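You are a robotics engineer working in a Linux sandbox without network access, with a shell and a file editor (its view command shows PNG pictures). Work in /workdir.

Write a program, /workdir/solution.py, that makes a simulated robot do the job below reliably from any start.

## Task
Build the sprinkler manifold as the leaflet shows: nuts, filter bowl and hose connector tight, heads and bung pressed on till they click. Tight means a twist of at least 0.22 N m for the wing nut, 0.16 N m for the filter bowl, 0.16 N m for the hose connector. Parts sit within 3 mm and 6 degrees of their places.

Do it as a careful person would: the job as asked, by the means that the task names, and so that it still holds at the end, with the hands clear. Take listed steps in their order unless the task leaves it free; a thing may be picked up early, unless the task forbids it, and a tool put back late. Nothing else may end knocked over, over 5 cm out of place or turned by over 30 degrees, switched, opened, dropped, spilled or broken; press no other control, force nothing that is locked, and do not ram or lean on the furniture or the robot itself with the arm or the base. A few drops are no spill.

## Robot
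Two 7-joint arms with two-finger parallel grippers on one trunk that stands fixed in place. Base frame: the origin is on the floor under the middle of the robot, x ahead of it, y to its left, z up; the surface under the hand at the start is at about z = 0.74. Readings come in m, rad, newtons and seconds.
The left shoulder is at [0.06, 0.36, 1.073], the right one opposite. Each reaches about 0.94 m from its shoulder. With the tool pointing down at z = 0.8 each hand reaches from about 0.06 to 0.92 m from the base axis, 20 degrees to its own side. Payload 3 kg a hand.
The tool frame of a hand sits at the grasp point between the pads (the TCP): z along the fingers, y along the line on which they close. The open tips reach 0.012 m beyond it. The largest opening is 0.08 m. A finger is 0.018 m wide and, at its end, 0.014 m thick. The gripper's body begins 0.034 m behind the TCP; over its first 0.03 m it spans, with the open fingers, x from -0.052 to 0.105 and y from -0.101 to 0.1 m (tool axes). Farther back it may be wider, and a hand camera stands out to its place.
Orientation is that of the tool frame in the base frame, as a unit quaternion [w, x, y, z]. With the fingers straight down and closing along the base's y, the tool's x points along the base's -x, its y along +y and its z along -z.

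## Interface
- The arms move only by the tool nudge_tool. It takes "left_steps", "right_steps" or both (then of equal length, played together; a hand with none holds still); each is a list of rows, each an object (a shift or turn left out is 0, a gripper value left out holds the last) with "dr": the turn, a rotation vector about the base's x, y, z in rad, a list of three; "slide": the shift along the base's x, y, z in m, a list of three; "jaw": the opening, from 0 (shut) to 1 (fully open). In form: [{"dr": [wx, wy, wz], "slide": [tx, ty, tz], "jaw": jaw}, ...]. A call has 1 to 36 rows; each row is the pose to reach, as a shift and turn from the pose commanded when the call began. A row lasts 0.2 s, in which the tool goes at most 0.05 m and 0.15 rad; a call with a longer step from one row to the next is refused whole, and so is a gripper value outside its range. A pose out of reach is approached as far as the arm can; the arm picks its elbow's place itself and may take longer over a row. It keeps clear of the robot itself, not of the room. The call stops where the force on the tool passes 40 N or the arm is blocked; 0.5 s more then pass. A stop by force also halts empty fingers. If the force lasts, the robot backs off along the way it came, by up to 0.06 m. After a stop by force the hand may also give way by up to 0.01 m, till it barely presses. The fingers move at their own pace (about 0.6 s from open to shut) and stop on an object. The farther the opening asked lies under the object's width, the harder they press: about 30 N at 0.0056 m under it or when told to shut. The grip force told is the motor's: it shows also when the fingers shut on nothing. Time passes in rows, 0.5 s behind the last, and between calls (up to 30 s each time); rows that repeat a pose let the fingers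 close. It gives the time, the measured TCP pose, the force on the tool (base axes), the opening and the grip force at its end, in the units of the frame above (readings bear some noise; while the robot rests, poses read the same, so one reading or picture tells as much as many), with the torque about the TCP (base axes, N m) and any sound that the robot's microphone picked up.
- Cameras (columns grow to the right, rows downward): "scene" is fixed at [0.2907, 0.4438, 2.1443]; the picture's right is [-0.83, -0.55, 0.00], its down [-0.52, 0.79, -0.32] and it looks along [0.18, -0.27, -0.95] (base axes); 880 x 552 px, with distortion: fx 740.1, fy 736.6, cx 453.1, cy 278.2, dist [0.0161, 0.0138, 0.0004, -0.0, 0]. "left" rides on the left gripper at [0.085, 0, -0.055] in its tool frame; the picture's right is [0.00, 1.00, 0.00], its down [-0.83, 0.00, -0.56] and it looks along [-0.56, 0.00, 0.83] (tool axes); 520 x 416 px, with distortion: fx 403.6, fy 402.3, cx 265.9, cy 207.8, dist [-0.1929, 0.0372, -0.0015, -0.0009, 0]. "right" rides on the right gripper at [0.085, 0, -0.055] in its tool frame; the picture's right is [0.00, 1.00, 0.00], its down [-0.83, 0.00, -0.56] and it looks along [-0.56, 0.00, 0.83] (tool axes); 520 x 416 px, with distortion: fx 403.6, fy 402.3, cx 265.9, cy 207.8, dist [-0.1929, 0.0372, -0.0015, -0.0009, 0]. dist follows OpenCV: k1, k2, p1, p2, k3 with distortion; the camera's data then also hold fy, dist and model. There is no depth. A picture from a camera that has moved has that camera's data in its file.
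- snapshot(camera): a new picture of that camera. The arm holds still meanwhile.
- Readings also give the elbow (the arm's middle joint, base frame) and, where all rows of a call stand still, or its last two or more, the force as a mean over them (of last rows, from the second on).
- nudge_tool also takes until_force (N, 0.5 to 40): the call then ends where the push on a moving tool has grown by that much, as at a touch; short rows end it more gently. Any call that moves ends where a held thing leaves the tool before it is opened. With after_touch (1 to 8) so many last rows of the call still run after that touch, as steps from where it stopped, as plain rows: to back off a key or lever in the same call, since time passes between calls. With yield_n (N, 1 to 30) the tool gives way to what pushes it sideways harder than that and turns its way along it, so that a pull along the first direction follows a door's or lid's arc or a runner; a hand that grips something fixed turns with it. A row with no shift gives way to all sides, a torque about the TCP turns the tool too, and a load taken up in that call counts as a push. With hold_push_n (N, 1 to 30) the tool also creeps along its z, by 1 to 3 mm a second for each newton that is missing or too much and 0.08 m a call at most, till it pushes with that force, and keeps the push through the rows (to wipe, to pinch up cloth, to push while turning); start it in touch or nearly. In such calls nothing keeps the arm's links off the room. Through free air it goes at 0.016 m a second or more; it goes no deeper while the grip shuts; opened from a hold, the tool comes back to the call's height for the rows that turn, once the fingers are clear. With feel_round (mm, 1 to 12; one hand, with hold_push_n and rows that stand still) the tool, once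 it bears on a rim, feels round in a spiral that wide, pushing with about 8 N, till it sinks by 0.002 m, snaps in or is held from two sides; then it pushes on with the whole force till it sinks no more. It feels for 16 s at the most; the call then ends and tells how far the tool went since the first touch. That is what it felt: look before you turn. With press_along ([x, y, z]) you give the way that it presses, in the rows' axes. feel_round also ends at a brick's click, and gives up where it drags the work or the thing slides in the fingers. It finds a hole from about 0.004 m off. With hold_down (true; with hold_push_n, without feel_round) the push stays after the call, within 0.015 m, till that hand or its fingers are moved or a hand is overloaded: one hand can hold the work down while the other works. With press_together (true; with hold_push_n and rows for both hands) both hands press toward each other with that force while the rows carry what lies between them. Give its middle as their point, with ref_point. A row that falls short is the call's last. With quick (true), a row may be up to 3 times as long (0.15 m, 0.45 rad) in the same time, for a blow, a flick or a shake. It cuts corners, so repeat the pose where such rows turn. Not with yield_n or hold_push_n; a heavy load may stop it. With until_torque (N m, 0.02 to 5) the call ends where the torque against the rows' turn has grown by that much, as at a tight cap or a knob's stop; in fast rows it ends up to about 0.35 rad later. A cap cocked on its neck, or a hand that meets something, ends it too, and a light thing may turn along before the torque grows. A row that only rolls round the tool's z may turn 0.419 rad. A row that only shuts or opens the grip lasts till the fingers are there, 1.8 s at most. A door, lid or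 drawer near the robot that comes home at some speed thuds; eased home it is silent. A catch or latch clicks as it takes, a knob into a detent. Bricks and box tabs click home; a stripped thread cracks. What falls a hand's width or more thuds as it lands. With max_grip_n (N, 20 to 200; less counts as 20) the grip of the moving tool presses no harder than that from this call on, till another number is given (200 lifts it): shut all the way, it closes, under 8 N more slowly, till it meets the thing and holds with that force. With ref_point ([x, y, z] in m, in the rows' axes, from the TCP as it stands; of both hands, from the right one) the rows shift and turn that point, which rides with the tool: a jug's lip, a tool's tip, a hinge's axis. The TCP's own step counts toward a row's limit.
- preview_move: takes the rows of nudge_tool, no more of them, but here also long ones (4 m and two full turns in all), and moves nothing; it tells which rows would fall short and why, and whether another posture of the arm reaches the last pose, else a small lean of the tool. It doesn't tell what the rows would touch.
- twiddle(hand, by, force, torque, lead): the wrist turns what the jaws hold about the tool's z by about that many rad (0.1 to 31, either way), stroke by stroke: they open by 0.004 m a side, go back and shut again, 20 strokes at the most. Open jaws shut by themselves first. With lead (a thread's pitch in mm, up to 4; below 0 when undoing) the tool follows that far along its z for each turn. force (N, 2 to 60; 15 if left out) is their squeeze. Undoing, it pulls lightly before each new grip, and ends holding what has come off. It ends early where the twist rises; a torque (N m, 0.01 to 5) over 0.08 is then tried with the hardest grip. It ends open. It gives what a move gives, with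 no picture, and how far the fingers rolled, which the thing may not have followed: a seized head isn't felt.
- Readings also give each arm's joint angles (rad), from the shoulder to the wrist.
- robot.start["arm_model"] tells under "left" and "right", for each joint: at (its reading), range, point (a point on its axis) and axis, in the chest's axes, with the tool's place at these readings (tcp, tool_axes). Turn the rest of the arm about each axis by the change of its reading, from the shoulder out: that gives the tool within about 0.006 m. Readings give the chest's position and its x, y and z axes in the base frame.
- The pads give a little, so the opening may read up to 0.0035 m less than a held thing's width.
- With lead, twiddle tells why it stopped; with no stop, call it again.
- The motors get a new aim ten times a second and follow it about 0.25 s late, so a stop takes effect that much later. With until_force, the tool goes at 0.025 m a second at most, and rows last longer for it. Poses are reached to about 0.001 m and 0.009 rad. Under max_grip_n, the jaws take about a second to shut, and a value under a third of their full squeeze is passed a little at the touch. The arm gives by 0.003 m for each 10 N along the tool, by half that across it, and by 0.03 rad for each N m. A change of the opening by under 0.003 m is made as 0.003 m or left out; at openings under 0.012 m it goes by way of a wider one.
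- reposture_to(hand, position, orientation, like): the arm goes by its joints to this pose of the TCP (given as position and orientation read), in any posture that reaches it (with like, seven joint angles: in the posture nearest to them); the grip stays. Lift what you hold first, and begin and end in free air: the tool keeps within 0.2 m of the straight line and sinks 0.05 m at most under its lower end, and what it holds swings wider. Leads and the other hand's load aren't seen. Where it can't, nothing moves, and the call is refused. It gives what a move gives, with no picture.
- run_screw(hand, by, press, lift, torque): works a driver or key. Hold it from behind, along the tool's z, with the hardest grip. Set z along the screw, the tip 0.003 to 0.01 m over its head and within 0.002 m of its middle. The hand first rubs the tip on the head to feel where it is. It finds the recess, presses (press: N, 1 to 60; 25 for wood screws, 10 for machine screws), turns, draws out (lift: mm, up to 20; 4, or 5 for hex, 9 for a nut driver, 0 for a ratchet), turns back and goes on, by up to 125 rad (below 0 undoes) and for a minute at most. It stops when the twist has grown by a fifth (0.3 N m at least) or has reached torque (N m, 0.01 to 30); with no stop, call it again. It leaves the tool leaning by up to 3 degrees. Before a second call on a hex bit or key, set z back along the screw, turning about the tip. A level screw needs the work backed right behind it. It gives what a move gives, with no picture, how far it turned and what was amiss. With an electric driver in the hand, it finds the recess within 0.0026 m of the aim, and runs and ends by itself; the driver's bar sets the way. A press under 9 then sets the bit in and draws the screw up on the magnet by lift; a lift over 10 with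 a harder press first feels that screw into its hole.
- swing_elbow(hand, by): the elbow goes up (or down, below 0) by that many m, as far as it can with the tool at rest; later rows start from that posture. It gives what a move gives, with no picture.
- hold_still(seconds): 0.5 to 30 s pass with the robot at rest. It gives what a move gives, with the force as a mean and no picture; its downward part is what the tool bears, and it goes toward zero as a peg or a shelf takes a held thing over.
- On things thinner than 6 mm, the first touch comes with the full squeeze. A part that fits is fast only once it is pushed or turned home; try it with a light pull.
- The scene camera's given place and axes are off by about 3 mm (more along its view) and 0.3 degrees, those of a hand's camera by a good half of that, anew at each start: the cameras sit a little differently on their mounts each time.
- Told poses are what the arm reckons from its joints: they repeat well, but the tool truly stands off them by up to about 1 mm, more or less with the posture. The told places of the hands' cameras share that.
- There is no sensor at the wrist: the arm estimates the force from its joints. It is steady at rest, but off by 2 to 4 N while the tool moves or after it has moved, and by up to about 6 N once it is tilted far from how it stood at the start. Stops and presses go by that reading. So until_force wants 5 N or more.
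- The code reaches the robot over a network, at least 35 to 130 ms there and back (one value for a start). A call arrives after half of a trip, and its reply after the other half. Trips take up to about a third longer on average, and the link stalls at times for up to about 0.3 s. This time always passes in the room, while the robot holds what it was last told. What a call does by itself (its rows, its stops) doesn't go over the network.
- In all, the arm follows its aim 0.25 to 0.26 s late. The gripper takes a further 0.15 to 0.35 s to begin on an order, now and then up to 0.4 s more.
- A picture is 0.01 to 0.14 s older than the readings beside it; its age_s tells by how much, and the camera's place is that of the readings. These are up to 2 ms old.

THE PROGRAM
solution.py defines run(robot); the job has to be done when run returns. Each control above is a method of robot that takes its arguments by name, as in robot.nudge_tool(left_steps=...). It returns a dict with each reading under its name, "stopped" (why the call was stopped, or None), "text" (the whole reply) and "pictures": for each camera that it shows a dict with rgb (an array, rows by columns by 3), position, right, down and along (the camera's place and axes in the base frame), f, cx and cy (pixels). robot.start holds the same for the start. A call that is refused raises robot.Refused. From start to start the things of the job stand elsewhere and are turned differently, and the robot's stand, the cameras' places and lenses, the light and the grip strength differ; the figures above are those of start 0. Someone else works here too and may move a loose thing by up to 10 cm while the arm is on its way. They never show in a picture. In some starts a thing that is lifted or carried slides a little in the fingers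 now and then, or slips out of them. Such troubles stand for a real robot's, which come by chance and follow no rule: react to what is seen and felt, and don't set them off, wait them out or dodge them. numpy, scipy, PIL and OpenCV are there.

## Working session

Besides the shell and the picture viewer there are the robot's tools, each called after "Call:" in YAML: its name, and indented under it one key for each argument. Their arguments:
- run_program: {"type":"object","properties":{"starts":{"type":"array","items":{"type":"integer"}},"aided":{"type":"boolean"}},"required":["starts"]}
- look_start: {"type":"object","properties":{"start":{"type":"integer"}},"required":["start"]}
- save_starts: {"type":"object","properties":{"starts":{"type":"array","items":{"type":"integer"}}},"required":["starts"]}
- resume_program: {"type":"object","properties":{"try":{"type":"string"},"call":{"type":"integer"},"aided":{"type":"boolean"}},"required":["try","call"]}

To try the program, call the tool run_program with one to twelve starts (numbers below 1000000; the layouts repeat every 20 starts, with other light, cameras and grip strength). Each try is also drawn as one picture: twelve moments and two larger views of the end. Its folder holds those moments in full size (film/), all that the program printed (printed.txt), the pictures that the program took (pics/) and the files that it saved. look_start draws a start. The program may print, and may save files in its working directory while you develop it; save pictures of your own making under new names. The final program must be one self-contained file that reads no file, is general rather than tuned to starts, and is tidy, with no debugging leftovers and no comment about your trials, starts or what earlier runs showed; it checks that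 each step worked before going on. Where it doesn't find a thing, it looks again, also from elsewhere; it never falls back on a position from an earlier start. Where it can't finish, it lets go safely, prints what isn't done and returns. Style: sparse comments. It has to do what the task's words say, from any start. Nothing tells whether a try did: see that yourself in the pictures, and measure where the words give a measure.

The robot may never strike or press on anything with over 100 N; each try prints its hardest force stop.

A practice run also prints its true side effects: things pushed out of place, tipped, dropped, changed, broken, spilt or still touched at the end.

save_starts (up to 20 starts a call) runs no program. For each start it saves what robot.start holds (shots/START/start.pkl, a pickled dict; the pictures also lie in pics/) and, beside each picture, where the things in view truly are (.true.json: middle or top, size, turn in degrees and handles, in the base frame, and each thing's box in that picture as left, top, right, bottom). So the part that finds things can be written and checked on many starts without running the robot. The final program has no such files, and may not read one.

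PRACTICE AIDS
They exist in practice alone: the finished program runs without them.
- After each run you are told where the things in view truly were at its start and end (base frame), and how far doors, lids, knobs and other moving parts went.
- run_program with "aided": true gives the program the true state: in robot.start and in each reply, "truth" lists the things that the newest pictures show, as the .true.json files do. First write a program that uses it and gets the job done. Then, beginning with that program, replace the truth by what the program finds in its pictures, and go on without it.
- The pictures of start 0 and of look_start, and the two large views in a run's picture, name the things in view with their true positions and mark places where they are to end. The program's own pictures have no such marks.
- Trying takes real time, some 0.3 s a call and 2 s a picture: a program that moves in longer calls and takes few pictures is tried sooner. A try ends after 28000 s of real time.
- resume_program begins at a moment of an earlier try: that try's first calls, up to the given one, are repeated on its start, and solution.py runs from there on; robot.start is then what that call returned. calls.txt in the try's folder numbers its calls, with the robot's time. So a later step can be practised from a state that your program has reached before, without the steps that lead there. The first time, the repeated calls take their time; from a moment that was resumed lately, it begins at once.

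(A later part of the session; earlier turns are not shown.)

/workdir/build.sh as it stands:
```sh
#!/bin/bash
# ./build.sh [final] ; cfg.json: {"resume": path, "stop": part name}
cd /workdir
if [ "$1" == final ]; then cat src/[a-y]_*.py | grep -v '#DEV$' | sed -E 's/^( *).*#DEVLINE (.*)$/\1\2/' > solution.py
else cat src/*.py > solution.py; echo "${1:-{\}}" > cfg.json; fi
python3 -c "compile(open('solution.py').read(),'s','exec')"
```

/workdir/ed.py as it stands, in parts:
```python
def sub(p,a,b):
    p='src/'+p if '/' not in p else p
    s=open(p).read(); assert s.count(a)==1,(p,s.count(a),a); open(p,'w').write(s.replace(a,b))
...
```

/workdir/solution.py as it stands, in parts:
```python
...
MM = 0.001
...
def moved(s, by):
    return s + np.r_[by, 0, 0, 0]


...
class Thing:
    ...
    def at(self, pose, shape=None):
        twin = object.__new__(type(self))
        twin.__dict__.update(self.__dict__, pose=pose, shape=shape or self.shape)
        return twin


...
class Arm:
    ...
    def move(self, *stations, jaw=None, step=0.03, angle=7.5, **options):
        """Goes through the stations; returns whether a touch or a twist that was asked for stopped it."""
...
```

```bash
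cd /workdir && cat src/i_job.py
```

```text
# ---------------------------------------------------------------- the job

class Job:
    def __init__(self, robot):
        self.robot, self.bench = robot, Bench()
        self.arms = [Arm(robot, side) for side in ("left", "right")]
        self.stale = self.troubled = False

    def planner(self, part, *absent):
        return Planner(self.bench, self.arms, part, absent)

    # ---- moving and looking

    def travel(self, arm, goal, opening=None):
        for other in self.arms:
            if other is not arm:
                self.park(other)
        self.cross(arm, goal, opening)

    def cross(self, arm, goal, opening=None):
        if arm.contorted:
            self.untwist(arm)
        self.follow(arm, goal, opening)

    def follow(self, arm, goal, opening=None):
        things = self.bench.obstacles(*arm.load)
        stations = route(arm, goal, things, arm.opening if opening is None else opening)
        if opening is not None and stations[0][2] > arm.at[2] + 0.005 and arm.at[2] < MAT_Z + 0.2:
            arm.move(stations[0])
        arm.move(*stations, jaw=opening, step=0.03 if arm.part else 0.045)

    def untwist(self, arm):
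        """Takes an arm up into free air and brings its elbow back on top."""
        aloft = stance([0.62, 0.3 * arm.sign, 1.12], 0)
        note("  untwist", arm.side, arm.joints)  #DEV
        try:
            self.follow(arm, aloft)
        except Trouble:
            if arm.stopped != FELL_SHORT or arm.at[2] < aloft[2] - 0.08:
                raise
        arm.reposture(aloft)

    def park(self, arm):
        if not arm.parked:
            self.cross(arm, stance([0.6, 0.6 * arm.sign, 1.1], 0))
            arm.parked = True

    def look(self, arm):
        picture = self.robot.snapshot(camera=arm.side)["pictures"][arm.side]
        shot = Shot(picture, arm.mount, fingers(arm.pose, arm.opening))
        self.keep(arm, picture)  #DEV
        return self.bench.see(arm.side, shot)

    def look_down(self, arm, point, distance, yaw):
        for pitch in (-10, 0, 10, 20, 30):
            s = stance(point, yaw, pitch)
            s[:3] -= tool_axes(s) @ (CAMERA_AT + distance * CAMERA_ALONG)
            if arm.postures(s[None])[0][0] < 1:
                break
        if self.bench.slab.pose:
            self.travel(arm, s, 0.08)
        else:
            arm.move(s)
        return self.look(arm)

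    def look_at(self, thing, side):
        yaws = self.bench.frame.yaw + 90 + side * np.array([35, 15, 60, 85])
        view = viewpoint(self.arms, thing, self.bench.obstacles(thing), yaws)
        if not view:
            raise Trouble(f"no view of the {thing.name}")
        self.travel(*view, 0.08)
        return self.look(view[0])

    def overview(self, arm, places):
        frame = self.bench.frame
        return [self.look_down(arm, frame([-arm.sign * u, v, 0]), 0.44, frame.yaw + 90) for u, v in places]

    def overviews(self, places):
        return [shot for arm in sorted(self.arms, key=lambda arm: arm.parked) for shot in self.overview(arm, places)]

    def begin(self):
        bench = self.bench
        bench.slab.pose = bench.pipe.pose = None
        for distance, spread in ((0.55, 0.2), (0.62, 0.12), (0.5, 0.3)):
            shots = [self.look_down(arm, [0.68, spread * arm.sign, MAT_Z], distance, -12 * arm.sign)
                     for arm in self.arms]
            bench.find([bench.slab], shots)
            if bench.slab.pose:
                bench.frame = bench.slab.pose
                bench.find([bench.pipe], [bench.see(arm.side, shot) for arm, shot in zip(self.arms, shots)])
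                if bench.pipe.pose:
                    break
        else:
            raise Trouble("the slab and the pipe were not found")
        shots = []
        for arm in self.arms[::-1]:
            self.calibrate(arm)
            shots += self.overview(arm, OVERVIEWS[0])
        self.survey(shots)

    def calibrate(self, arm):
        bench = self.bench
        middle = bench.frame([-0.03 * arm.sign, -0.14, 0.175])
        middle[:2] -= unit(middle - arm.shoulder)[:2] * max(0, norm((middle - arm.shoulder)[:2]) - 0.76)
        for _ in range(3):
            shots = []
            for yaw in (-70, 70, 0):
                self.travel(arm, stance(middle, yaw * arm.sign))
                shots.append(self.look(arm))
            for thing in (bench.slab, bench.pipe):
                thing.pose = refit(thing, shots, bench.things(thing), 4, 1.5, (14, 6, 3))[0].pose
            mount, score = calibrate(shots, [bench.pipe, bench.slab])
            note(" calib", arm.side, mount.p * 1000, score)  #DEV
            if score > 0.52:
                arm.mount, bench.frame = mount, bench.slab.pose
                return
            bench.pipe.pose = None
            self.search([bench.pipe])
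        raise Trouble(f"the {arm.side} camera could not be checked")

    def survey(self, shots=None):
        """Looks the whole mat over and finds anew what is not where it was."""
        bench = self.bench
        shots = shots or self.overviews(OVERVIEWS[0])
        bench.shift(bench.lead.pose, bench.refind(bench.lead, shots))
        if bench.block.pose:
            bench.block.pose = bench.refind(bench.block, shots)
        bench.find([bench.block], shots)
        for part in bench.astray(shots):
            part.pose = None
        bench.find(bench.loose(), shots)
        self.stale = False
        note(" survey: missing", [p.name for p in bench.loose() if not p.pose], "weak", [(p.name, round(float(p.score), 2)) for p in bench.loose() if p.pose and getattr(p, "score", 1) < 0.62])  #DEV

    def search(self, wanted):
        for places in OVERVIEWS:
            self.survey(self.overviews(places))
            if all(thing.pose for thing in wanted):
                return
        raise Trouble(f"the {wanted[0].name} was not found")

    def inspect(self, part):
        """Makes sure from close by where a loose part is and how it lies."""
        bench = self.bench
        if not part.pose:
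            self.search([part])
        shots = [self.look_at(part, side) for side in (1, -1)]
        guesses = bench.guesses(part, shots, part.centre)
        if part.shape is NUT and not any(score > 0.52 for score, _ in guesses):
            guesses = bench.guesses(part, shots, part.centre, "dim")
        note(" inspect", part.name, [(round(float(s), 2), round(g.pose.tilt), round(g.pose.yaw), (bench.frame.inverse()(g.centre) * 1000).round().tolist()) for s, g in guesses[:2]])  #DEV
        guesses = [guess for score, guess in guesses if score > max(0.52, guesses[0][0] - 0.1)]
        unmoved, edges = refit(part, shots, bench.things(part))
        if not guesses: note("  unmoved", edges)  #DEV
        if not guesses and edges < 0.58:
            part.pose = None
            raise Trouble(f"the {part.name} is not where it was")
        part.pose = min(guesses, key=lambda guess: norm(guess.centre - part.centre), default=unmoved).pose
        if part.shape is BOWL and 1 < part.pose.tilt < 179:
            part.pose = right_way_round(part, shots, bench.things(part)).pose
        if bench.astray(shots) or bench.strangers(shots, part.centre):
            self.survey()
            if not part.pose:
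                raise Trouble(f"the {part.name} was moved")

    def track(self, shot, load=()):
        """Follows the slab, and the pipe on it, which may have shifted a little."""
        bench, lead = self.bench, self.bench.lead
        others = [*bench.things(lead, *load), *load]
        if shot.shows(lead, others)[1] < 0.15:
            return
        raised = lead is bench.pipe
        flat = lead.at(Pose([*lead.pose.p[:2], MAT_Z + SLAB_TOP * MM * raised], lead.pose.R))
        for slide, reach in ((1.5, (10, 4, 3)), (6, (40, 12, 4, 3))):
            twists = np.vstack([freedom((slide, slide, 0), (0, 0, slide / 3)), freedom((0, 0, 0.5 * raised))])
            pose, score = fit(flat, [shot], twists, others, reach)
            if score > 0.4:
                break
        if score < 0.35:
            self.stale = True
            raise Trouble(f"the {lead.name} is not where it was")
        if norm(pose.p - lead.pose.p) > MM or score < 0.5: note("  track", score, (pose.p - lead.pose.p) * 1000, pose.yaw - lead.pose.yaw)  #DEV
        bench.shift(lead.pose, pose)

    # ---- picking and placing

    def pick(self, part, move):
        grasp, arm, bench = move.grasp, move.grasp.arm, self.bench
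        note(" move", part.name, arm.side, *["%d/%d" % (s[3], round(s[4:] @ level(s[3])[:2])) for s in (grasp.stance, move.place)], move.merit, move.final, round(move.landing.tilt))  #DEV
        hover = 0.04 + (part.shape.height - grasp.point[2]) * (part.pose.tilt < 1)
        self.travel(arm, moved(grasp.stance, hover * UP), grasp.width + 9 * MM)
        shot = self.look(arm)
        others = bench.things(part)
        seen, score = refit(part, [shot], others, 1, 2, (12, 4, 3), 0.6)
        note("  hover", score, shot.shows(seen, others), (seen.centre - part.centre) * 1000)  #DEV
        if score < (0.3 if shot.shows(seen, others)[0] > 0.15 else 0.6) or norm(seen.centre - part.centre) > 0.006:
            raise Trouble(f"the {part.name} is not where it was")
        s = moved(grasp.stance, seen.pose(grasp.point) - part.pose(grasp.point))
        s = reaching(seen.pose(grasp.point), tool_pose(s).inverse()(seen.pose(grasp.point)),
                     s[3] + wrap(seen.pose.yaw - part.pose.yaw), s[4:] @ level(s[3])[:2])
        part.pose = seen.pose
        arm.move(np.r_[s[:2], arm.at[2], s[3:]])
        if arm.move(s, step=0.005, until_force=11) and arm.at[2] > s[2] + 0.002:
            raise Trouble(f"the hand met something over the {part.name}")
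        if part.toppled:
            arm.rise(-0.006, step=0.001, until_force=6)
        arm.touching = True
        soft = part.shape is GROMMET
        arm.jaws(0, max_grip_n=21 if part.shape is SCREEN else 45)
        least = 0.0085 if soft or grasp.rough or grasp.endwise else grasp.width - 0.0045
        if not least < arm.opening < grasp.width + 0.003:
            raise Trouble(f"the {part.name} is not in the grip ({arm.opening / MM:.1f} mm)")
        hold = arm.pose.inverse() * part.pose
        hold = hold.shifted([0, -hold(grasp.point)[1], 0])
        grasp.shape = part.shape.squeezed(hold.R[1], arm.opening / grasp.width) if soft else part.shape
        held = part.at(arm.pose * hold, grasp.shape)
        held, grasp.score = refit(held, [self.look(arm)], others, 0.5, 0.3, (6, 3, 3), 0.3)
        part.pose = held.pose
        arm.part, arm.hold, arm.grasp, arm.touching = part, arm.pose.inverse() * part.pose, grasp, False
        note("  picked", grasp.score, arm.opening * 1000, (arm.hold.p - grasp.hold.p) * 1000)  #DEV

    def check_hold(self, arm, shot, pushed=False):
        """Sees whether the held part has slid or swung in the fingers."""
        part, = arm.load
        others = self.bench.things(part)
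        swing = hinged(freedom(spin=(0.2, 3 if pushed else 0.4, 0.2), axes=arm.pose.R), part, arm.grasp.point)
        firm = np.vstack([freedom((0.4, 0.4, 0.3), axes=arm.pose.R), swing])
        loose = np.vstack([freedom((3, 0, 3), (0, 5, 0), arm.pose.R), freedom((0, 0.4, 0), axes=arm.pose.R)])
        steady = fit(part, [shot], firm, others, (3, 3, 3))
        slid = fit(part, [shot], loose, others, (20, 8, 3, 3))
        pose, score = slid if steady[1] < min(slid[1] - 0.08, arm.grasp.score - 0.1) else steady
        arm.grasp.score = max(arm.grasp.score, score)
        note("  hold", steady[1], (steady[0].p - part.pose.p) @ arm.pose.R * 1000, slid[1], (slid[0].p - part.pose.p) @ arm.pose.R * 1000, np.degrees(rotvec(slid[0].R @ part.pose.R.T) @ arm.pose.R)[1], shot.shows(part.at(pose), others))  #DEV
        if score < 0.35 or shot.shows(part.at(pose), others)[0] < 0.12:
            raise Trouble(f"the {part.name} does not sit right in the hand")
        arm.hold = arm.pose.inverse() * pose

    def set_down(self, arm, place):
        part = arm.part
        self.travel(arm, moved(place, (0.04 if arm.grasp.rough else 0.014) * UP))
        arm.move(moved(place, -0.008 * UP), step=0.0015, until_force=6)
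        pose = arm.pose * arm.hold
        note("  set down", bool(arm.stopped), (part.at(pose).bottom - MAT_Z) * 1000)  #DEV
        arm.let_go(arm.grasp.width + 7 * MM)
        part.pose = settled(part.at(pose)).pose
        arm.rise(0.04)

    def over_seat(self, arm, height):
        """The stance that holds the part upright, its foot at a height over its seat."""
        goal, held = self.bench.goal(arm.part), arm.pose * arm.hold
        right = np.cross(held.axis, UP) if held.tilt > 1.5 else np.zeros(3)
        if arm.part.shape is PIPE:
            right = right + np.radians(wrap(goal.yaw - held.yaw)) * UP
        R = turn(right) @ (arm.pose.R if right.any() else tool_axes(arm.at))
        point = [0, LUG_Y * MM, 0] if arm.part.shape is PIPE else np.zeros(3)
        return stance_of(Pose(goal(point) + height * UP - R @ arm.hold(point), R), arm.at[3])

    def sight(self, part, shot, load):
        """Looks closely at the stud or the riser that a part goes onto."""
        bench = self.bench
        if part.shape is NUT:
            off, score = bench.stud(part, shot, load)
            note("  stud", score, off * 1000)  #DEV
            bench.slab.pose = bench.slab.pose.shifted(off * (score > 0.4))
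        elif part.shape is HEAD:
            riser = bench.under(part)
            pose, score = fit(riser, [shot], leaning(riser), bench.things(riser, part) + load, (12, 4, 3))
            note("  riser", score, pose.axis * 57.3)  #DEV
            riser.pose = pose if score > 0.3 else riser.pose

    def aim(self, arm, height, pushed):
        """Looks from a little higher up and returns the stance that holds the part at a height over its seat."""
        for _ in range(4):
            shot = self.look(arm)
            self.check_hold(arm, shot, pushed)
            self.track(shot, arm.load)
            self.sight(arm.part, shot, arm.load)
            s = self.over_seat(arm, height)
            if norm((s - arm.at)[:2]) < 0.004 and norm((s - arm.at)[3:]) < 3:
                return s
            arm.move(moved(s, 0.008 * UP), step=0.004)
        raise Trouble(f"the {arm.part.name} does not line up")

    def push_in(self, arm, start):
        """Lowers the held part, pushing harder as long as it goes on in; returns whether it went in."""
        part = arm.part
        rim = part.rim - part.seat[2]
        arm.snapped = False
        for force, least in PUSHES:
            arm.move(moved(start, -(rim + 0.01 + force * GIVE) * UP), step=0.001, until_force=force)
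            sunk = self.bench.goal(part).p[2] + rim - (arm.pose * arm.hold).p[2]
            note("  push", force, "%.1f/%.0f" % (sunk * 1000, rim * 1000), (arm.pose.p - start[:3])[:2] * 1000)  #DEV
            if not part.push:
                return sunk > (4 if part.shape is NUT else 2.5) * MM or part.shape is BOWL
            buckled = part.is_riser and norm(arm.pose.p[:2] - start[:2]) > 4 * MM
< truncated lines 296-321 >
...pped
        return arm

    def choose(self, part):
        """Among parts that are alike, gives this one the place of the handiest."""
        kin = [other for other in self.bench.loose()
               if other.pose and other.shape is part.shape and other.colour == part.colour]
        if len(kin) > 1:
            moves = [self.planner(other).next_move(other.pose, False) for other in kin]
            kin = [kin[np.argmax([move.merit if move else -np.inf for move in moves])]]
        for other in kin:
            part.pose, other.pose = other.pose, part.pose

    def bring(self, part):
        """Takes a part to its seat, setting it down on the way where it has to be turned or handed over."""
        self.choose(part)
        for _ in range(8):
            self.inspect(part)
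            move = self.planned(part, [partial(Planner.next_move, pose=part.pose), Planner.fetching])
            if move:
                self.pick(part, move)
                if move.final:
                    return self.insert(move.grasp.arm, move.place)
                self.set_down(move.grasp.arm, move.place)
        raise Trouble(f"the {part.name} could not be brought to its place")

    def make_room(self, part, plan, *absent):
        """Moves aside a loose part that stands in the way of a plan, if there is one."""
        places = np.array([part.centre, self.bench.goal(part).p])
        others = [other for other in self.bench.loose() if other.pose and other is not part]
        others.sort(key=lambda other: norm(other.centre - places).min() + 0.05 * (other.pose.tilt > 1))

        def helpful(other, group):
            for move in islice(self.planner(other).clearings(places), 6):
                if plan(Planner(self.bench, self.arms, part, (*group, *absent), [settled(other.at(move.landing))])):
                    return move

        enough = []
        for group in (group for count in (1, 2, 3) for group in combinations(others[:5], count)):
            if not any(fewer < set(group) for fewer in enough) and plan(self.planner(part, *group, *absent)):
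                enough.append(set(group))
                for other in (other for other in group if helpful(other, group)):
                    self.inspect(other)
                    move = helpful(other, group)
                    if move:
                        self.pick(other, move)
                        self.set_down(move.grasp.arm, move.place)
                        return True
        return False

    def planned(self, part, plans, *absent):
        """What the first workable plan gives; None if something had first to be moved out of its way."""
        for plan in plans:
            planner = self.planner(part, *absent)
            found = plan(planner)
            if found or self.make_room(part, plan, *absent):
                return found
            if LOG: note("  strained")  #DEV
            planner.most_strain = 1.25
            found = plan(planner)
            if found:
                return found
        raise Trouble(f"there is no room to handle the {part.name}")

    def with_room(self, part, plan, *absent):
        for _ in range(4):
            found = self.planned(part, [plan], *absent)
            if found:
                return found
        raise Trouble(f"there is no room to fasten the {part.name}")

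    # ---- fastening

    def seated(self, part, shot):
        """The pose in which a shot shows a part on its seat, if it does."""
        bench = self.bench
        if part is not bench.pipe:
            self.track(shot)
        if part.shape is HEAD:
            bench.under(part).pose = bench.goal(bench.under(part))
        goal, others = bench.goal(part), bench.things(part)
        yaws = part.pose.yaw + np.arange(0, 180, 20) if part.shape is NUT else [goal.yaw]
        play, spin = {PIPE: (1, 0.5), NUT: (0.3, 6), HEAD: (0.5, 0)}.get(part.shape, (0.3, 0))
        twists = np.vstack([freedom((0, 0, 2), (0, 0, spin)), leaning(part.at(goal)), freedom((play, play, 0))])
        fits = [fit(part.at(Pose(goal.p + lift * MM * UP, about_z(yaw))), [shot], twists, others, (9, 3, 3))
                for lift in (0, 3, 6, 10) for yaw in yaws]
        pose, score = max(fits, key=lambda pair: pair[1])
        coloured = shot.shows(part.at(pose), others)[0] > 0.15 or (part.shape is NUT and score > 0.55)
        note("  seen", score, shot.shows(part.at(pose), others)[0], (pose.p - goal.p) * 1000, pose.yaw, pose.tilt)  #DEV
        if score > 0.4 and coloured and (part is not bench.pipe or bench.on_studs(shot)):
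            return pose

    def height_of(self, part, arm=None):
        """Looks how far a mounted part stands over its seat: from where an arm is, then from either side."""
        pose = arm and self.seated(part, self.look(arm))
        if not pose:
            back = arm and (arm, arm.at, arm.opening)
            pose = self.seated(part, self.look_at(part, 1)) or self.seated(part, self.look_at(part, -1))
            if not pose:
                part.pose, part.mounted, self.stale = None, False, True
                raise Trouble(f"the {part.name} is not in its place")
            if back:
                self.travel(*back)
        above = pose.p[2] - self.bench.goal(part).p[2]
        part.pose = pose.shifted(-above * UP * (above < 1.8 * MM))
        return above

    def press(self, part):
        """Presses a part home with the finger tips, no harder than it takes."""
        arm, s = self.with_room(part, Planner.pressing)
        off = part.pose([0, 0, part.shape.height]) - self.bench.goal(part)([0, 0, part.shape.height])
        s[:2] += off[:2]
        self.travel(arm, moved(s, (max(0, off[2]) + 0.004) * UP), 0)
        arm.touching, arm.snapped = True, False
        for force, _ in PUSHES[1 + part.clicks:]:
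            arm.move(moved(s, -(0.004 + force * GIVE) * UP), step=0.001, until_force=force)
            note("  pressed", force, (arm.pose.p[2] - s[2]) * 1000)  #DEV
            part.home = arm.pose.p[2] < s[2] + 0.4 * MM and not part.clicks
            if part.home or arm.snapped:
                break
        arm.touching = False
        arm.rise(0.035)
        part.home |= arm.snapped
        arm.jaws(0.04)
        return arm

    def push_again(self, part):
        """Takes a grommet by its flange once more and pushes it on into its port."""
        grasp = max(self.with_room(part, partial(Planner.grasps, pose=part.pose)), key=lambda grasp: grasp.merit)
        arm, s = grasp.arm, moved(grasp.stance, MM * UP)
        self.travel(arm, moved(s, 0.02 * UP), grasp.width + 9 * MM)
        if arm.move(s, step=0.005, until_force=11):
            raise Trouble(f"the hand met something at the {part.name}")
        arm.touching = True
        arm.jaws(0, max_grip_n=45)
        home = moved(s, (self.bench.goal(part).p[2] - part.pose.p[2]) * UP)
        for force, _ in PUSHES[1:]:
            arm.move(moved(home, -(0.004 + force * GIVE) * UP), step=0.001, until_force=force)
            note("  pressed", force, (arm.pose.p[2] - home[2]) * 1000, arm.opening * 1000)  #DEV
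            if arm.pose.p[2] < home[2] - MM:
                break
        arm.let_go(grasp.width + 6 * MM)
        arm.rise(0.035)
        return arm

    def screw(self, part):
        arm, stances, first, last, width = self.with_room(part, Planner.gripping_stroke)
        opening = width + 7 * MM
        note(" screw", arm.side, stances.keywords, first, last)  #DEV
        self.travel(arm, moved(stances(first), 0.04 * UP), opening)
        self.track(self.look(arm))
        shift = self.bench.goal(part).p - tool_pose(stances(first))(stances.args[1])
        shift[2] = 0
        if arm.move(moved(stances(first), shift), step=0.005, until_force=11):
            raise Trouble(f"the hand met something at the {part.name}")
        turned = stops = 0
        while stops < 2 and turned < 6 * 360:
            arm.touching = True
            arm.jaws(0, max_grip_n=32)
            if abs(arm.opening - width) > 0.004:
                raise Trouble(f"the {part.name} is not in the grip")
            yaws = np.linspace(first, last, int((first - last) / (3 if stops else 6)) + 2)[1:]
            stopped = arm.move(*moved(stances(yaws), shift), until_torque=0.4)
            stops = stops + 1 if stopped and (not stops or first - arm.at[3] < 35) else int(stopped)
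            turned += first - arm.at[3]
            if stopped or turned > 700: note("  turned", turned, stopped, arm.torque[2], arm.force, arm.opening * 1000)  #DEV
            arm.let_go(opening)
            if stops < 2:
                arm.move(*moved(stances(np.linspace(arm.at[3], first, int((first - arm.at[3]) / 7) + 2)), shift))
        arm.rise(0.04)
        if stops < 2:
            raise Trouble(f"the {part.name} does not come tight")
        return arm

    def spin(self, part):
        """Runs a wing nut down between the finger tips, half a turn at a time."""
        arm, stances, first, last = self.with_room(part, Planner.fork_stroke, self.bench.slab, self.bench.pipe)
        note(" spin", arm.side, stances.keywords, first, last)  #DEV
        middle = (first + last) / 2
        self.travel(arm, moved(stances(middle), 0.035 * UP), 0.04)
        above = self.height_of(part, arm)
        shift = self.bench.goal(part).p - tool_pose(stances(middle))([0, 0, 10 * MM])
        shift[2] = 0
        arm.jaws(FORK_GAP)
        wings, stops, tight_at = part.pose.yaw + 90, 0, None
        for _ in range(30):
            yaw = first - (first - wings) % 180
            yaw += 180 * (yaw < last + 40)
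            s = moved(stances(yaw), shift)
            arm.move(moved(np.r_[s[:3], arm.at[3], s[4:]], (above + 0.013) * UP))
            arm.roll(yaw)
            if not arm.move(moved(s, (above + 0.002) * UP), step=0.004, until_force=7):
                arm.move(moved(s, -0.004 * UP), step=0.001, until_force=6)
            touch = arm.pose.p[2] - s[2]
            if touch > above + 0.004:
                arm.rise(0.025)
                arm.jaws(0.04)
                raise Trouble(f"the fingers did not find the {part.name}'s wings")
            arm.touching, above = True, touch
            s[2] += touch + 0.3 * MM
            while stops < 2 and arm.at[3] > last + 1:
                stopped = arm.move(np.r_[s[:3], last, s[4:]], angle=3 if stops else 7.4, until_torque=0.4)
                note("  fork", yaw, touch * 1000, arm.at[3], stopped, arm.torque @ arm.pose.axis, arm.force)  #DEV
                same_place = stops and abs(wrap(arm.at[3] - tight_at, 180)) < 20
                stops = stops + 1 if stopped and same_place else int(stopped)
                tight_at = arm.at[3]
                arm.move(np.r_[s[:3], arm.at[3] + (24 if stopped else 17), s[4:]])
                if not stopped:
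                    break
            wings = arm.at[3]
            arm.touching = False
            if stops == 2:
                arm.rise(0.035)
                arm.jaws(0.04)
                return arm
        arm.rise(0.035)
        raise Trouble(f"the {part.name} does not come tight")

    def fasten(self, part, arm):
        if part.shape is NUT:
            arm = self.spin(part)
        elif part.shape in (BOWL, CONNECTOR):
            self.height_of(part, arm)
            arm = self.screw(part)
        elif part.push:
            for _ in range(3):
                if (self.height_of(part, arm) < 1.4 * MM and not part.clicks) or part.home:
                    return
                arm = self.push_again(part) if part.shape is GROMMET else self.press(part)
        if self.height_of(part, arm) > 1.8 * MM and not part.home:
            raise Trouble(f"the {part.name} is not right down")

    # ---- mishaps

    def put_aside(self, arm):
        arm.touching = False
        arm.rise(0.03)
        grasp, planner = replace(arm.grasp, hold=arm.hold), self.planner(arm.part)
        arm.grasp.rough = True
        for tilt in (0, arm.part.pose.tilt):
            moves = [planner.setting_down([grasp], spot, tilt) for spot in planner.spots(arm.pose.p)[:24]]
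            if any(moves):
                return self.set_down(arm, max(filter(None, moves), key=lambda move: move.merit).place)
        return self.set_down(arm, arm.grasp.stance)

    def recover(self):
        """Frees the hands; a part that has slipped out over its seat may have fallen into it."""
        for arm in self.arms:
            part = arm.part
            if part and SLIPPED not in arm.stopped and arm.opening > 0.008:
                self.put_aside(arm)
            elif part:
                goal = self.bench.goal(part)
                part.mounted = bool(norm(((arm.pose * arm.hold).p - goal.p)[:2]) < 0.008)
                part.pose, self.stale = goal if part.mounted else None, not part.mounted
            if arm.part or arm.touching:
                arm.let_go(max(arm.opening, arm.grasp.width if arm.part else 0) + 0.008)
            if arm.at[2] < MAT_Z + 0.22 and arm.stopped != FELL_SHORT:
                arm.rise(0.03)

    def attempt(self, step, tries):
        """Repeats a step till it works, with the hands freed in between."""
        for _ in range(tries):
            try:
                if self.troubled:
                    self.troubled = False
                    self.recover()
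                step()
                return True
            except Exception as trouble:  # whatever goes wrong, the hands have to be freed
                print(f"{type(trouble).__name__}: {trouble}")
                note("!!", trouble, "call", self.robot.n)  #DEV
                if not isinstance(trouble, Trouble): note("!!CRASH", __import__("traceback").format_exc())  #DEV
                self.troubled = True
                self.bench.snags += [arm.at for arm in self.arms if not arm.parked]
        return False

    def mount(self, part):
        if self.stale:
            self.survey()
        if part.mounted:
            self.height_of(part)
        self.fasten(part, None if part.mounted else self.bring(part))
        part.done, self.bench.snags = True, []

    def build(self):
        if self.bench.slab.pose or self.attempt(self.begin, 2):  #DEVLINE if self.attempt(self.begin, 2):
            for part in self.bench.parts:
                if part.done: continue  #DEV
                self.checkpoint(part)  #DEV
                if not self.attempt(partial(self.mount, part), 14):
                    break
        for arm in self.arms:
            self.attempt(partial(self.park, arm), 3)


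def run(robot):
    job = Job(robot)
    job = dev_hook(job)  #DEV
    job.build()
    note("END", job.robot.n, max(a.reply["t"] for a in job.arms))  #DEV
    undone = [part.name for part in job.bench.parts if not part.done]
    if undone:
        print("Not done:", ", ".join(undone))
    for part in job.bench.parts:
        if part.done and part.clicks and not part.home:
            print(f"The {part.name} is pressed down, but no click was heard.")
```

```bash
cd /workdir && cat src/h_plan.py && cat ed.py
```

```text
# ---------------------------------------------------------------- planning

PITCHES = (0, 10, 20, 30, 33, 35, 38, 41, 45, 50, -10, -20, -30, -38, -42, -45, -48, -51, -55)
GOOD_ENOUGH = 1.6


@dataclass
class Grasp:
    arm: Arm
    stance: np.ndarray
    hold: Pose
    point: np.ndarray
    width: float
    merit: float
    rough: bool = False  # the part may not sit as the hold says
    shape: Shape = None
    score: float = 0.0

    @property
    def endwise(self):
        return abs(self.hold.axis[1]) > 0.5

    def pitches_for(self, tilt):
        """The tool's pitches at which the held part has a tilt."""
        if self.endwise or self.rough:
            return [self.stance[4:] @ level(self.stance[3])[:2]] * bool(tilt > 45 or self.rough)
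        upright = np.degrees(np.arctan2(-self.hold.axis[0], -self.hold.axis[2]))
        return [pitch for pitch in {wrap(upright + tilt), wrap(upright - tilt)} if -60.5 < pitch < 56]


@dataclass
class Move:
    grasp: Grasp
    place: np.ndarray
    merit: float
    final: bool = False

    @property
    def landing(self):
        return tool_pose(self.place) * self.grasp.hold


class Planner:
    """Chooses hands and stances for one part among the things that stand about."""

    def __init__(self, bench, arms, part, absent=(), added=()):
        self.bench, self.arms, self.part = bench, arms, part
        self.things = bench.obstacles(part, *absent) + list(added)
        self.overall = overall_relief(self.things)
        self.reliefs, self.most_strain = {}, 1.0

    def relief(self, point):
        key = tuple(np.round(point[:2] / 0.06))
        if key not in self.reliefs:
            self.reliefs[key] = Relief(self.things, np.array(key) * 0.06, 0.22)
        return self.reliefs[key]

    def merits(self, arm, stances, opening):
        """Higher with more room, less lean and less strain; minus infinity where a stance will not do."""
        merits = np.full(len(stances), -np.inf)
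        relief = self.relief(stances[0])
        left = np.flatnonzero(norm(stances[:, :3] - 0.2 * tool_axes(stances)[:, :, 2] - arm.shoulder) < 0.83)
        room = np.full(len(left), 8.0)
        for cloud, rise in ((finger_skin(opening), 0), (HAND.skin, 0.4)):
            if len(left):
                room = np.minimum(room, relief.room(placed(cloud, stances[left]), rise))
                left, room = left[room > 0], room[room > 0]
        if len(left):
            strain, wrist = arm.postures(stances[left])
            clear = (self.overall.gaps(wrist, 32) > 0.06) & (self.overall.gaps(wrist, 64) > 0.035)
            askew = np.abs(stances[left, 3] - arm.bearing(stances[0, :3]))
            blind = relief.gaps(placed(np.linspace(0, CAMERA_AT, 15), stances[left]), 5) < 0
            merit = 5 - 5 / room - norm(stances[left, 4:]) / 25 - strain - askew / 250 - blind
            for snag in self.bench.snags:
                merit -= 2 * ((norm(stances[left, :3] - snag[:3]) < 0.06) & (norm(stances[left, 3:] - snag[3:]) < 12))
            merits[left] = np.where(clear & (strain < self.most_strain), merit, -np.inf)
        return merits

    def best(self, arm, groups, opening):
        """The best stance of each group, with its merit."""
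        merits = np.split(self.merits(arm, np.vstack(groups), opening), np.cumsum([len(g) for g in groups])[:-1])
        return [(m.max(), group[m.argmax()]) for group, m in zip(groups, merits)]

    def grasps(self, pose):
        part = self.part.at(pose)
        lying = 1 < pose.tilt < 179
        height, width = part.side_grip if pose.tilt > 1 else part.grip
        point = part.handle([0, 0, height])
        if part.toppled:
            point = point - pose.R[2] * (pose(point)[2] - part.bottom - 4.2 * MM)
        rise = min(9 * MM if pose.tilt > 1 else part.rise, pose(point)[2] - part.bottom - 1.4 * MM)
        ways = [(point, width, rise, 0, (0,) if part.rolled else PITCHES)]
        over_mat = pose(point)[2] - MAT_Z - 1.4 * MM
        if -0.5 * MM < over_mat < rise - MM:
            ways.append((point, width, over_mat, 0, (0, 10, -10)))
        if part.shape is NUT and pose.tilt < 1:
            ways.append((np.array([0, 0, 6 * MM]), 14.6 * MM, 4.4 * MM, 90, (0, 10, 20, -10, -20)))
        if part.shape is NUT and abs(pose.tilt - 90) < 5:
            ways += [(np.array([0, y, 9.5]) * MM, 19 * MM, (5.9 + y * pose.R[2, 1]) * MM, 90, (0, 10, -10))
                     for y in (-8.5, 8.5) if y * pose.R[2, 1] > -1]
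        if lying and part.shape in (SCREEN, CONNECTOR, BUNG, HEAD):
            middle = np.array([0, 0, part.shape.height / 2])
            for floor in {round(part.bottom, 3), max(MAT_Z, round(part.bottom, 3))}:
                depth = min(9 * MM, pose(middle)[2] - floor - 1.6 * MM)
                ways.append((middle, part.shape.height, depth, 90, (0, 15, 30, -15, -30)))
        if part.shape is BOWL and pose.tilt > 1:
            ways += [(np.array([0, 0, z * MM]), width, (4 if lying else 9) * MM, 0, PITCHES) for z in (17, 54)]
        if part.shape is GROMMET and pose.tilt > 179:
            ways.append((np.array([0, 0, 6 * MM]), 20 * MM, 6 * MM, 0, PITCHES))
        found = []
        for arm in self.arms:
            for rank, (point, width, rise, across, pitches) in enumerate(ways):
                yaws = arm.yaws(pose(point), 15 if part.round and not lying else 180, (pose * part.handle).yaw + across)
                groups = [reaching(pose(point) + max(0, MM - rise) * UP, pad_point(pitch, max(rise, MM)), yaws, pitch)
                          for pitch in pitches]
                if lying or part.shape is PIPE:
                    groups = [s[None] for group in groups for s in group]
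                found += [Grasp(arm, s, tool_pose(s).inverse() * pose, point, width, merit - 1.5 * bool(rank))
                          for merit, s in self.best(arm, groups, width + 9 * MM) if np.isfinite(merit)]
        return [grasp for grasp in found if clears_palm(grasp.hold(part.shape.skin))]

    def rough_grasps(self):
        """Grasps from any side, in which the jaws may turn the part as they shut."""
        part, pose, found = self.part, self.part.pose, []
        skin, ends = pose(part.shape.skin), max(0, part.shape.height / 2 - 12 * MM)
        if 1 < pose.tilt < 179:
            places = np.linspace(-ends, ends, 2 * round(ends / (16 * MM)) + 1)
        else:
            places = [ends * pose.axis[2]]
        ways = list(product((0, 15, 30, 42, -15, -30, -45), (0, -5 * MM, 5 * MM)))
        for along, by in product(places, range(0, 180, 15)):
            middle = part.centre + along * pose.axis
            x, y, _ = ((skin - middle) @ about_z(pose.yaw + by)).T
            y = y[np.abs(x) < 16 * MM]
            middle, width = middle + (y.min() + y.max()) / 2 * level(pose.yaw + by + 90), np.ptp(y)
            rise = min(7 * MM, middle[2] - part.bottom - 1.4 * MM)
            cost = abs(along) / 0.03 + abs(wrap(by, 90)) / 45 + width / 0.08
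            for arm in self.arms * bool(width < 0.072):
                yaws = arm.yaws(middle, 180, pose.yaw + by)
                groups = [reaching(middle + off * level(yaws), pad_point(pitch, rise), yaws, pitch)
                          for pitch, off in ways]
                for (_, off), (merit, s) in zip(ways, self.best(arm, groups, width + 9 * MM)):
                    hold, merit = tool_pose(s).inverse() * pose, merit - cost - bool(off)
                    if np.isfinite(merit) and clears_palm(hold(part.shape.skin)):
                        found.append(Grasp(arm, s, hold, pose.inverse()(middle), width, merit, rough=True))
        return sorted(found, key=lambda grasp: -grasp.merit)[:20]

    def placing(self, grasps, contact, tilts, yaw, final=False):
        """The best move that brings a part's grip point to contact(grasp, pitch), or None."""
        moves = []
        for arm in self.arms:
            options = []
            for g, tilt in ((g, tilt) for g in grasps if g.arm is arm for tilt in tilts):
                for pitch in g.pitches_for(tilt):
                    point = contact(g, pitch)
                    through = 0 if yaw is None else yaw - (tool_pose(stance(point, 0, pitch)) * g.hold).yaw
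                    yaws = arm.yaws(point, 360 if yaw is not None else 15 if final else 30, through)
                    if len(yaws) and not (final and abs(pitch) > self.part.pitch):
                        cost = (tilt ** 2 - tilts[0] ** 2) / (20 * tilts[-1] + 1)
                        options.append((g, cost, reaching(point, g.hold(g.point), yaws, pitch)))
            if options:
                best = self.best(arm, [option[2] for option in options], max(g.width for g, *_ in options) + 6 * MM)
                moves += [Move(g, s, merit + g.merit - cost, final)
                          for (g, cost, _), (merit, s) in zip(options, best) if np.isfinite(merit)]
        return max(moves, key=lambda move: move.merit, default=None)

    def mounting(self, grasps):
        goal = self.bench.goal(self.part)
        yaw = goal.yaw if self.part.shape is PIPE else None
        return self.placing(grasps, lambda g, _: goal(g.point), [0], yaw, True)

    def setting_down(self, grasps, spot, tilt, yaw=None):
        def contact(g, pitch):
            up = (tool_axes(stance(spot, 0, pitch)) @ g.hold.R)[2]
            return np.array([*spot[:2], MAT_Z - ((self.part.shape.corners - g.point) @ up).min()])

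        raised = tilt == 0 and self.part.slack and (tool_pose(grasps[0].stance) * grasps[0].hold).tilt > 45
        move = self.placing(grasps, contact, np.array([0.3, 0.7, 1]) * self.part.slack if raised else [tilt], yaw)
        if move and self.relief(spot).gaps(move.landing(self.part.shape.skin) + 2 * MM * UP, 8) > 0:
            return move

    def spots(self, toward):
        """Free places on the mat, the handiest first."""
        frame = self.bench.frame
        spots = [(u, v, 0) for u in np.arange(-0.36, 0.37, 0.06) for v in (-0.125, -0.152, -0.175)]
        spots += [(side * u, v, 0) for side in (-1, 1) for u in (0.26, 0.36) for v in (-0.06, 0.02, 0.1)]
        spots = frame(spots)
        free = [self.overall.gaps(spots[:, None] + MM * UP, margin) > 0 for margin in (32, 64)]
        edge = frame.inverse()(spots)[:, 1] < -0.16
        cost = norm((spots - toward)[:, :2]) + 0.1 * ~free[1] + 0.1 * edge
        return spots[[k for k in np.argsort(cost) if free[0][k]]]

    def next_move(self, pose, may_shift=True):
        """Mounts the part if one grasp will do; otherwise sets it down so that it gets closer to that."""
        part, grasps = self.part, self.grasps(pose)
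        goal = self.bench.goal(part)
        best = self.mounting(grasps)
        if part.shape is PIPE:
            aims = [(0, goal.yaw)] * may_shift
        elif pose.tilt < 1:
            aims = [(0, None)] * may_shift
        elif pose.tilt < 179:
            lying = [(part.lying[0], self.bench.frame.yaw - 90 + by) for by in (0, 45, -45, 90, -90)]
            aims = [(0, None)] + lying * may_shift
        else:
            aims = [(90, None)]
        spots = self.spots((pose.p + 2 * goal.p) * [1, 0.6, 1] / 3 - [0.1, 0, 0])
        for tilt, yaw in aims:
            if not grasps or (best and best.merit > GOOD_ENOUGH):
                break
            moves = []
            for spot in spots[:24 if yaw is None or tilt == 0 else 6]:
                moves += filter(None, [self.setting_down(grasps, spot, tilt, yaw)])
                if len(moves) > 2 and max(move.merit for move in moves) > GOOD_ENOUGH + 2:
                    break
            for move in sorted(moves, key=lambda move: -move.merit)[:3]:
                if not best or best.merit < min(move.merit, GOOD_ENOUGH):
                    following = self.next_move(settled(part.at(move.landing)).pose, bool(pose.tilt > 179))
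                    move.merit = min(move.merit, following.merit - 0.5) if following else -np.inf
                    if following and (not best or move.merit > best.merit):
                        best = move
        return best

    def fetching(self):
        """Takes the part out of a tight corner, to a free place where it lies as it did."""
        grasps = self.rough_grasps()
        for spot in self.spots(self.part.centre)[:16] if grasps else ():
            move = self.setting_down(grasps, spot, self.part.pose.tilt)
            if move and self.next_move(settled(self.part.at(move.landing)).pose):
                return move

    def clearings(self, away_from):
        """Moves that take the part out of the way, upright if it can be."""
        grasps = self.grasps(self.part.pose)
        spots = [spot for spot in self.spots(self.part.centre)
                 if norm((spot - away_from)[:, :2]).min() > 0.17 and norm(spot - self.part.centre) > 0.06]
        for tilt in dict.fromkeys((0, self.part.pose.tilt)) if grasps else ():
            for spot in spots[:16]:
                move = self.setting_down(grasps, spot, tilt)
                if move and move.merit > GOOD_ENOUGH - 1:
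                    yield move

    def stroke(self, options, opening, wanted):
        """The best range of yaws for turning: options give the arm and a function from yaws to stances."""
        found = []
        for arm, stances in options:
            yaws = arm.yaws(stances(np.zeros(1))[0, :3], 5)
            merits = self.merits(arm, stances(yaws), opening)
            for first in np.flatnonzero(np.isfinite(merits)):
                worst = np.minimum.accumulate(merits[first:])
                span = yaws[first:] - yaws[first]
                worth = np.where((span >= wanted[0]) & (span <= wanted[1]), worst + 1.5 * np.log(span + 1), -np.inf)
                found.append((worth.max(), arm, stances, yaws[first + worth.argmax()], yaws[first]))
        best = max(found, key=lambda entry: entry[0], default=(-np.inf,))
        return best[1:] if np.isfinite(best[0]) else None

    def gripping_stroke(self):
        part = self.part
        height, width, rise = (np.array([20, 31, 4.5]) * MM) if part.shape is CONNECTOR else (*part.grip, part.rise)
        contact = self.bench.goal(part)([0, 0, height])
        options = [(arm, partial(reaching, contact, pad_point(pitch, rise), pitch=pitch))
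                   for arm in self.arms for pitch in (0, 10, 20, 30, 40, -10, -20, -30, -40)]
        stroke = self.stroke(options, width + 7 * MM, (25, 150))
        return stroke and (*stroke, width)

    def fork_stroke(self):
        """Turning a wing nut between the finger tips, which lean in under the pipe's ports."""
        contact = self.bench.goal(self.part)([0, 0, FORK_HEIGHT + 2 * MM])
        leans = (10, 19, 24) if self.part.seat[0] < 0 else (19, 24)

        def stances(yaws, lean):
            s = stance(contact, yaws)
            s[..., 4:] = lean * level(self.bench.pipe.pose.yaw + 90)[:2]
            s[..., :3] -= tool_axes(s) @ [0, 0, 10 * MM]
            return s

        options = [(arm, partial(stances, lean=lean)) for arm in self.arms for lean in leans]
        return self.stroke(options, FORK_GAP, (210, 210))

    def pressing(self):
        top = self.bench.goal(self.part)([0, 0, self.part.shape.height])
        found = [(*self.best(arm, [reaching(top, pad_point(pitch, 0), arm.yaws(top, 15), pitch)], 0)[0], arm)
                 for arm in self.arms for pitch in (0, 12, 24, 36, -12, -24, -36)]
        merit, s, arm = max(found, key=lambda entry: entry[0])
        return (arm, s) if np.isfinite(merit) else None


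def bulk(opening, *more):
    return thinned(np.vstack([HAND.skin, finger_skin(opening), *more]), 10 * MM)


def route(arm, goal, things, opening):
    """Stations to a goal: straight up, across just over what stands about, and straight down."""
    relief = overall_relief(things)
    cloud = np.vstack([bulk(arm.opening), bulk(opening), *(arm.hold(part.shape.skin) for part in arm.load)])
    clearance = 0.018 if arm.part and not arm.grasp.rough else 0.035
    start = arm.at
    middle = (start + goal) / 2 * [1, 1, 1, 1, 0, 0]
    hub = np.r_[arm.shoulder[:2] + 0.62 * level(arm.bearing(middle[:3]))[:2], middle[2:]]
    early, late = np.r_[start[:3], goal[3:]], np.r_[goal[:3], start[3:]]
    options = []
    for via in ([], [middle], [late], [early], [start * [1, 1, 1, 1, 0, 0], goal * [1, 1, 1, 1, 0, 0]], [hub]):
        path = np.vstack([start, between([start, *via, goal], 0.02 if arm.part else 0.035, 7.4)])
        need = path[:, 2] - relief.gaps(placed(cloud, path), 12) + clearance
        wrist = arm.postures(path)[1]
        need = np.maximum(need, path[:, 2] + np.maximum(0.07 - relief.gaps(wrist, 32), 0.045 - relief.gaps(wrist, 64)))
        need[[0, -1]] = np.maximum(need[[0, -1]], path[[0, -1], 2])
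        steps = np.arange(len(path))
        path[:, 2] = (need - 0.02 * np.maximum(np.abs(steps[:, None] - steps) - 2, 0)).max(1)
        strain = np.minimum(arm.postures(path)[0], 3)
        options.append((np.maximum(strain - max(1, strain[0], strain[-1]), 0).sum(), path))
        if options[-1][0] == 0:
            break
    path = min(options, key=lambda option: option[0])[1]
    easing = [moved(goal, height * UP) for height in (0.032, 0.018, 0.008) if goal[2] + height < path[-1, 2]]
    return [path[0], *path, path[-1], *easing, goal]


def viewpoint(arms, thing, things, yaws):
    """The arm and stance that show a thing best from about one of the yaws."""
    relief, cloud = overall_relief([thing, *things]), bulk(0.08)
    distances = (0.3, 0.36, 0.42) if thing.shape.radius > 0.05 else (0.19, 0.23, 0.28, 0.34, 0.42)
    distance, yaw, pitch = (a.ravel() for a in np.meshgrid(distances, yaws, (-12, 0, 12, 24, 36)))
    stances = stance(thing.centre, yaw, pitch)
    axes = tool_axes(stances)
    stances[:, :3] -= axes @ CAMERA_AT + distance[:, None] * (axes @ CAMERA_ALONG)
    cost = distance * 12 + np.abs(pitch + 6) / 25 + np.abs(yaw - yaws[0]) / 90
    cost[relief.gaps(placed(cloud, stances), 12) < 0.03] = np.inf
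    sample = thing.pose(thinned(thing.shape.skin, thing.shape.radius / 2))
    near = [other for other in things if norm(other.centre - thing.centre) < 0.12 + other.shape.radius]
    options = []
    for arm in arms:
        strain, wrist = arm.postures(stances)
        total = np.where((strain < 1) & (relief.gaps(wrist, 64) > 0.06), cost + strain + 0.5 * arm.parked, np.inf)
        for k in np.argsort(total)[:25]:
            hidden = covered(sample, tool_pose(stances[k])(CAMERA_AT), near, -MM).mean()
            options.append((total[k] + 5 * hidden, arm, stances[k]))
    total, arm, s = min(options, key=lambda option: option[0])
    return (arm, s) if np.isfinite(total) else None


def sub(p,a,b):
    p='src/'+p if '/' not in p else p
    s=open(p).read(); assert s.count(a)==1,(p,s.count(a),a); open(p,'w').write(s.replace(a,b))
def span(p,a,b,new):
    p='src/'+p if '/' not in p else p
    s=open(p).read(); i=s.index(a); j=s.index(b,i) if b else len(s); open(p,'w').write(s[:i]+new+s[j:])
```

```bash
cd /workdir && grep -n -A8 "def rolled\|def toppled\|def handle" src/*.py && diff <(cat src/[a-y]_*.py | grep -v '#DEV$' | sed -E 's/^( *).*#DEVLINE (.*)$/\1\2/') old/final_047.py
```

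```text
src/b_shapes.py:178:    def rolled(self):
src/b_shapes.py-179-        """Whether this is a wing nut that has sunk onto one wing."""
src/b_shapes.py-180-        return self.shape is NUT and abs(self.pose.R[2, 1]) > 0.15
src/b_shapes.py-181-
src/b_shapes.py-182-    @property
src/b_shapes.py:183:    def toppled(self):
src/b_shapes.py-184-        return self.rolled or (self.shape is NUT and 100 < self.pose.tilt < 140)
src/b_shapes.py-185-
src/b_shapes.py-186-
src/b_shapes.py-187-def parts_in_order():
src/b_shapes.py-188-    def port(name, z):
src/b_shapes.py-189-        return PORTS[name], 0, z
src/b_shapes.py-190-
src/b_shapes.py-191-    parts = [Part("pipe", PIPE, "brown", (0, 0, 0), STUD_TOP - SLAB_TOP, (39.5, 29), rise=6.5)]
1646,1647c1646
<         least = 0.0085 if soft or grasp.rough or grasp.endwise else grasp.width - 0.0045
<         if not least < arm.opening < grasp.width + 0.003:
---
>         if not (0.0085 if soft or grasp.rough else grasp.width - 0.0045) < arm.opening < grasp.width + 0.003:
2028c2027
<                 if not self.attempt(partial(self.mount, part), 14):
---
>                 if not self.attempt(partial(self.mount, part), 8):
```

```bash
cd /workdir && cat > e7.py <<'EOF'
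from ed import sub
sub('i_job.py', """        part.pose = seen.pose
        arm.move(np.r_[s[:2], arm.at[2], s[3:]])
""", """        part.pose = seen.pose
        if part.rolled and not grasp.endwise:  # the finger at the low wing has to touch first
            s = moved(s, 1.8 * MM * np.sign(part.pose.R[2, 1]) * part.pose.R[:, 1] * [1, 1, 0])
        arm.move(np.r_[s[:2], arm.at[2], s[3:]])
""")
EOF
python3 e7.py && ./build.sh final && awk 'length>120' solution.py; python3 und.py | grep -v "unused local"; grep -n "DEV\|note(\|open(\|pickle\|truth" solution.py; grep -n "#" solution.py; wc -l solution.py; cp solution.py old/final_051.py
```

```text
unused globals {'run'}
stored never read set() methods unused set()
read never stored {'place', 'stance', 'point', 'mean', '__dict__', 'arm', 'width'}
20:PUSHES = [(7, 0.3), (13, 2.8), (20, 5.3), (27, 6), (34, 6)]  # N, and the mm that a part must have sunk by then
21:GIVE = 0.6 * MM  # of the arm and the pads together, for each newton
31:# ---------------------------------------------------------------- geometry (metres and degrees)
139:# ---------------------------------------------------------------- shapes (drawn in mm)
255:# These three are drawn round the slab's middle.
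354:# ---------------------------------------------------------------- pictures and model fits
548:# ---------------------------------------------------------------- finding things
738:# ---------------------------------------------------------------- what is known of the bench
748:        self.snags = []  # stances in which something went wrong
894:# ---------------------------------------------------------------- room for the hand
957:# ---------------------------------------------------------------- arms
1105:# ---------------------------------------------------------------- planning
1119:    rough: bool = False  # the part may not sit as the hold says
1446:# ---------------------------------------------------------------- the job
1457:    # ---- moving and looking
1623:    # ---- picking and placing
1638:        if part.rolled and not grasp.endwise:  # the finger at the low wing has to touch first
1822:    # ---- fastening
1976:    # ---- mishaps
2013:            except Exception as trouble:  # whatever goes wrong, the hands have to be freed
2044 solution.py
```

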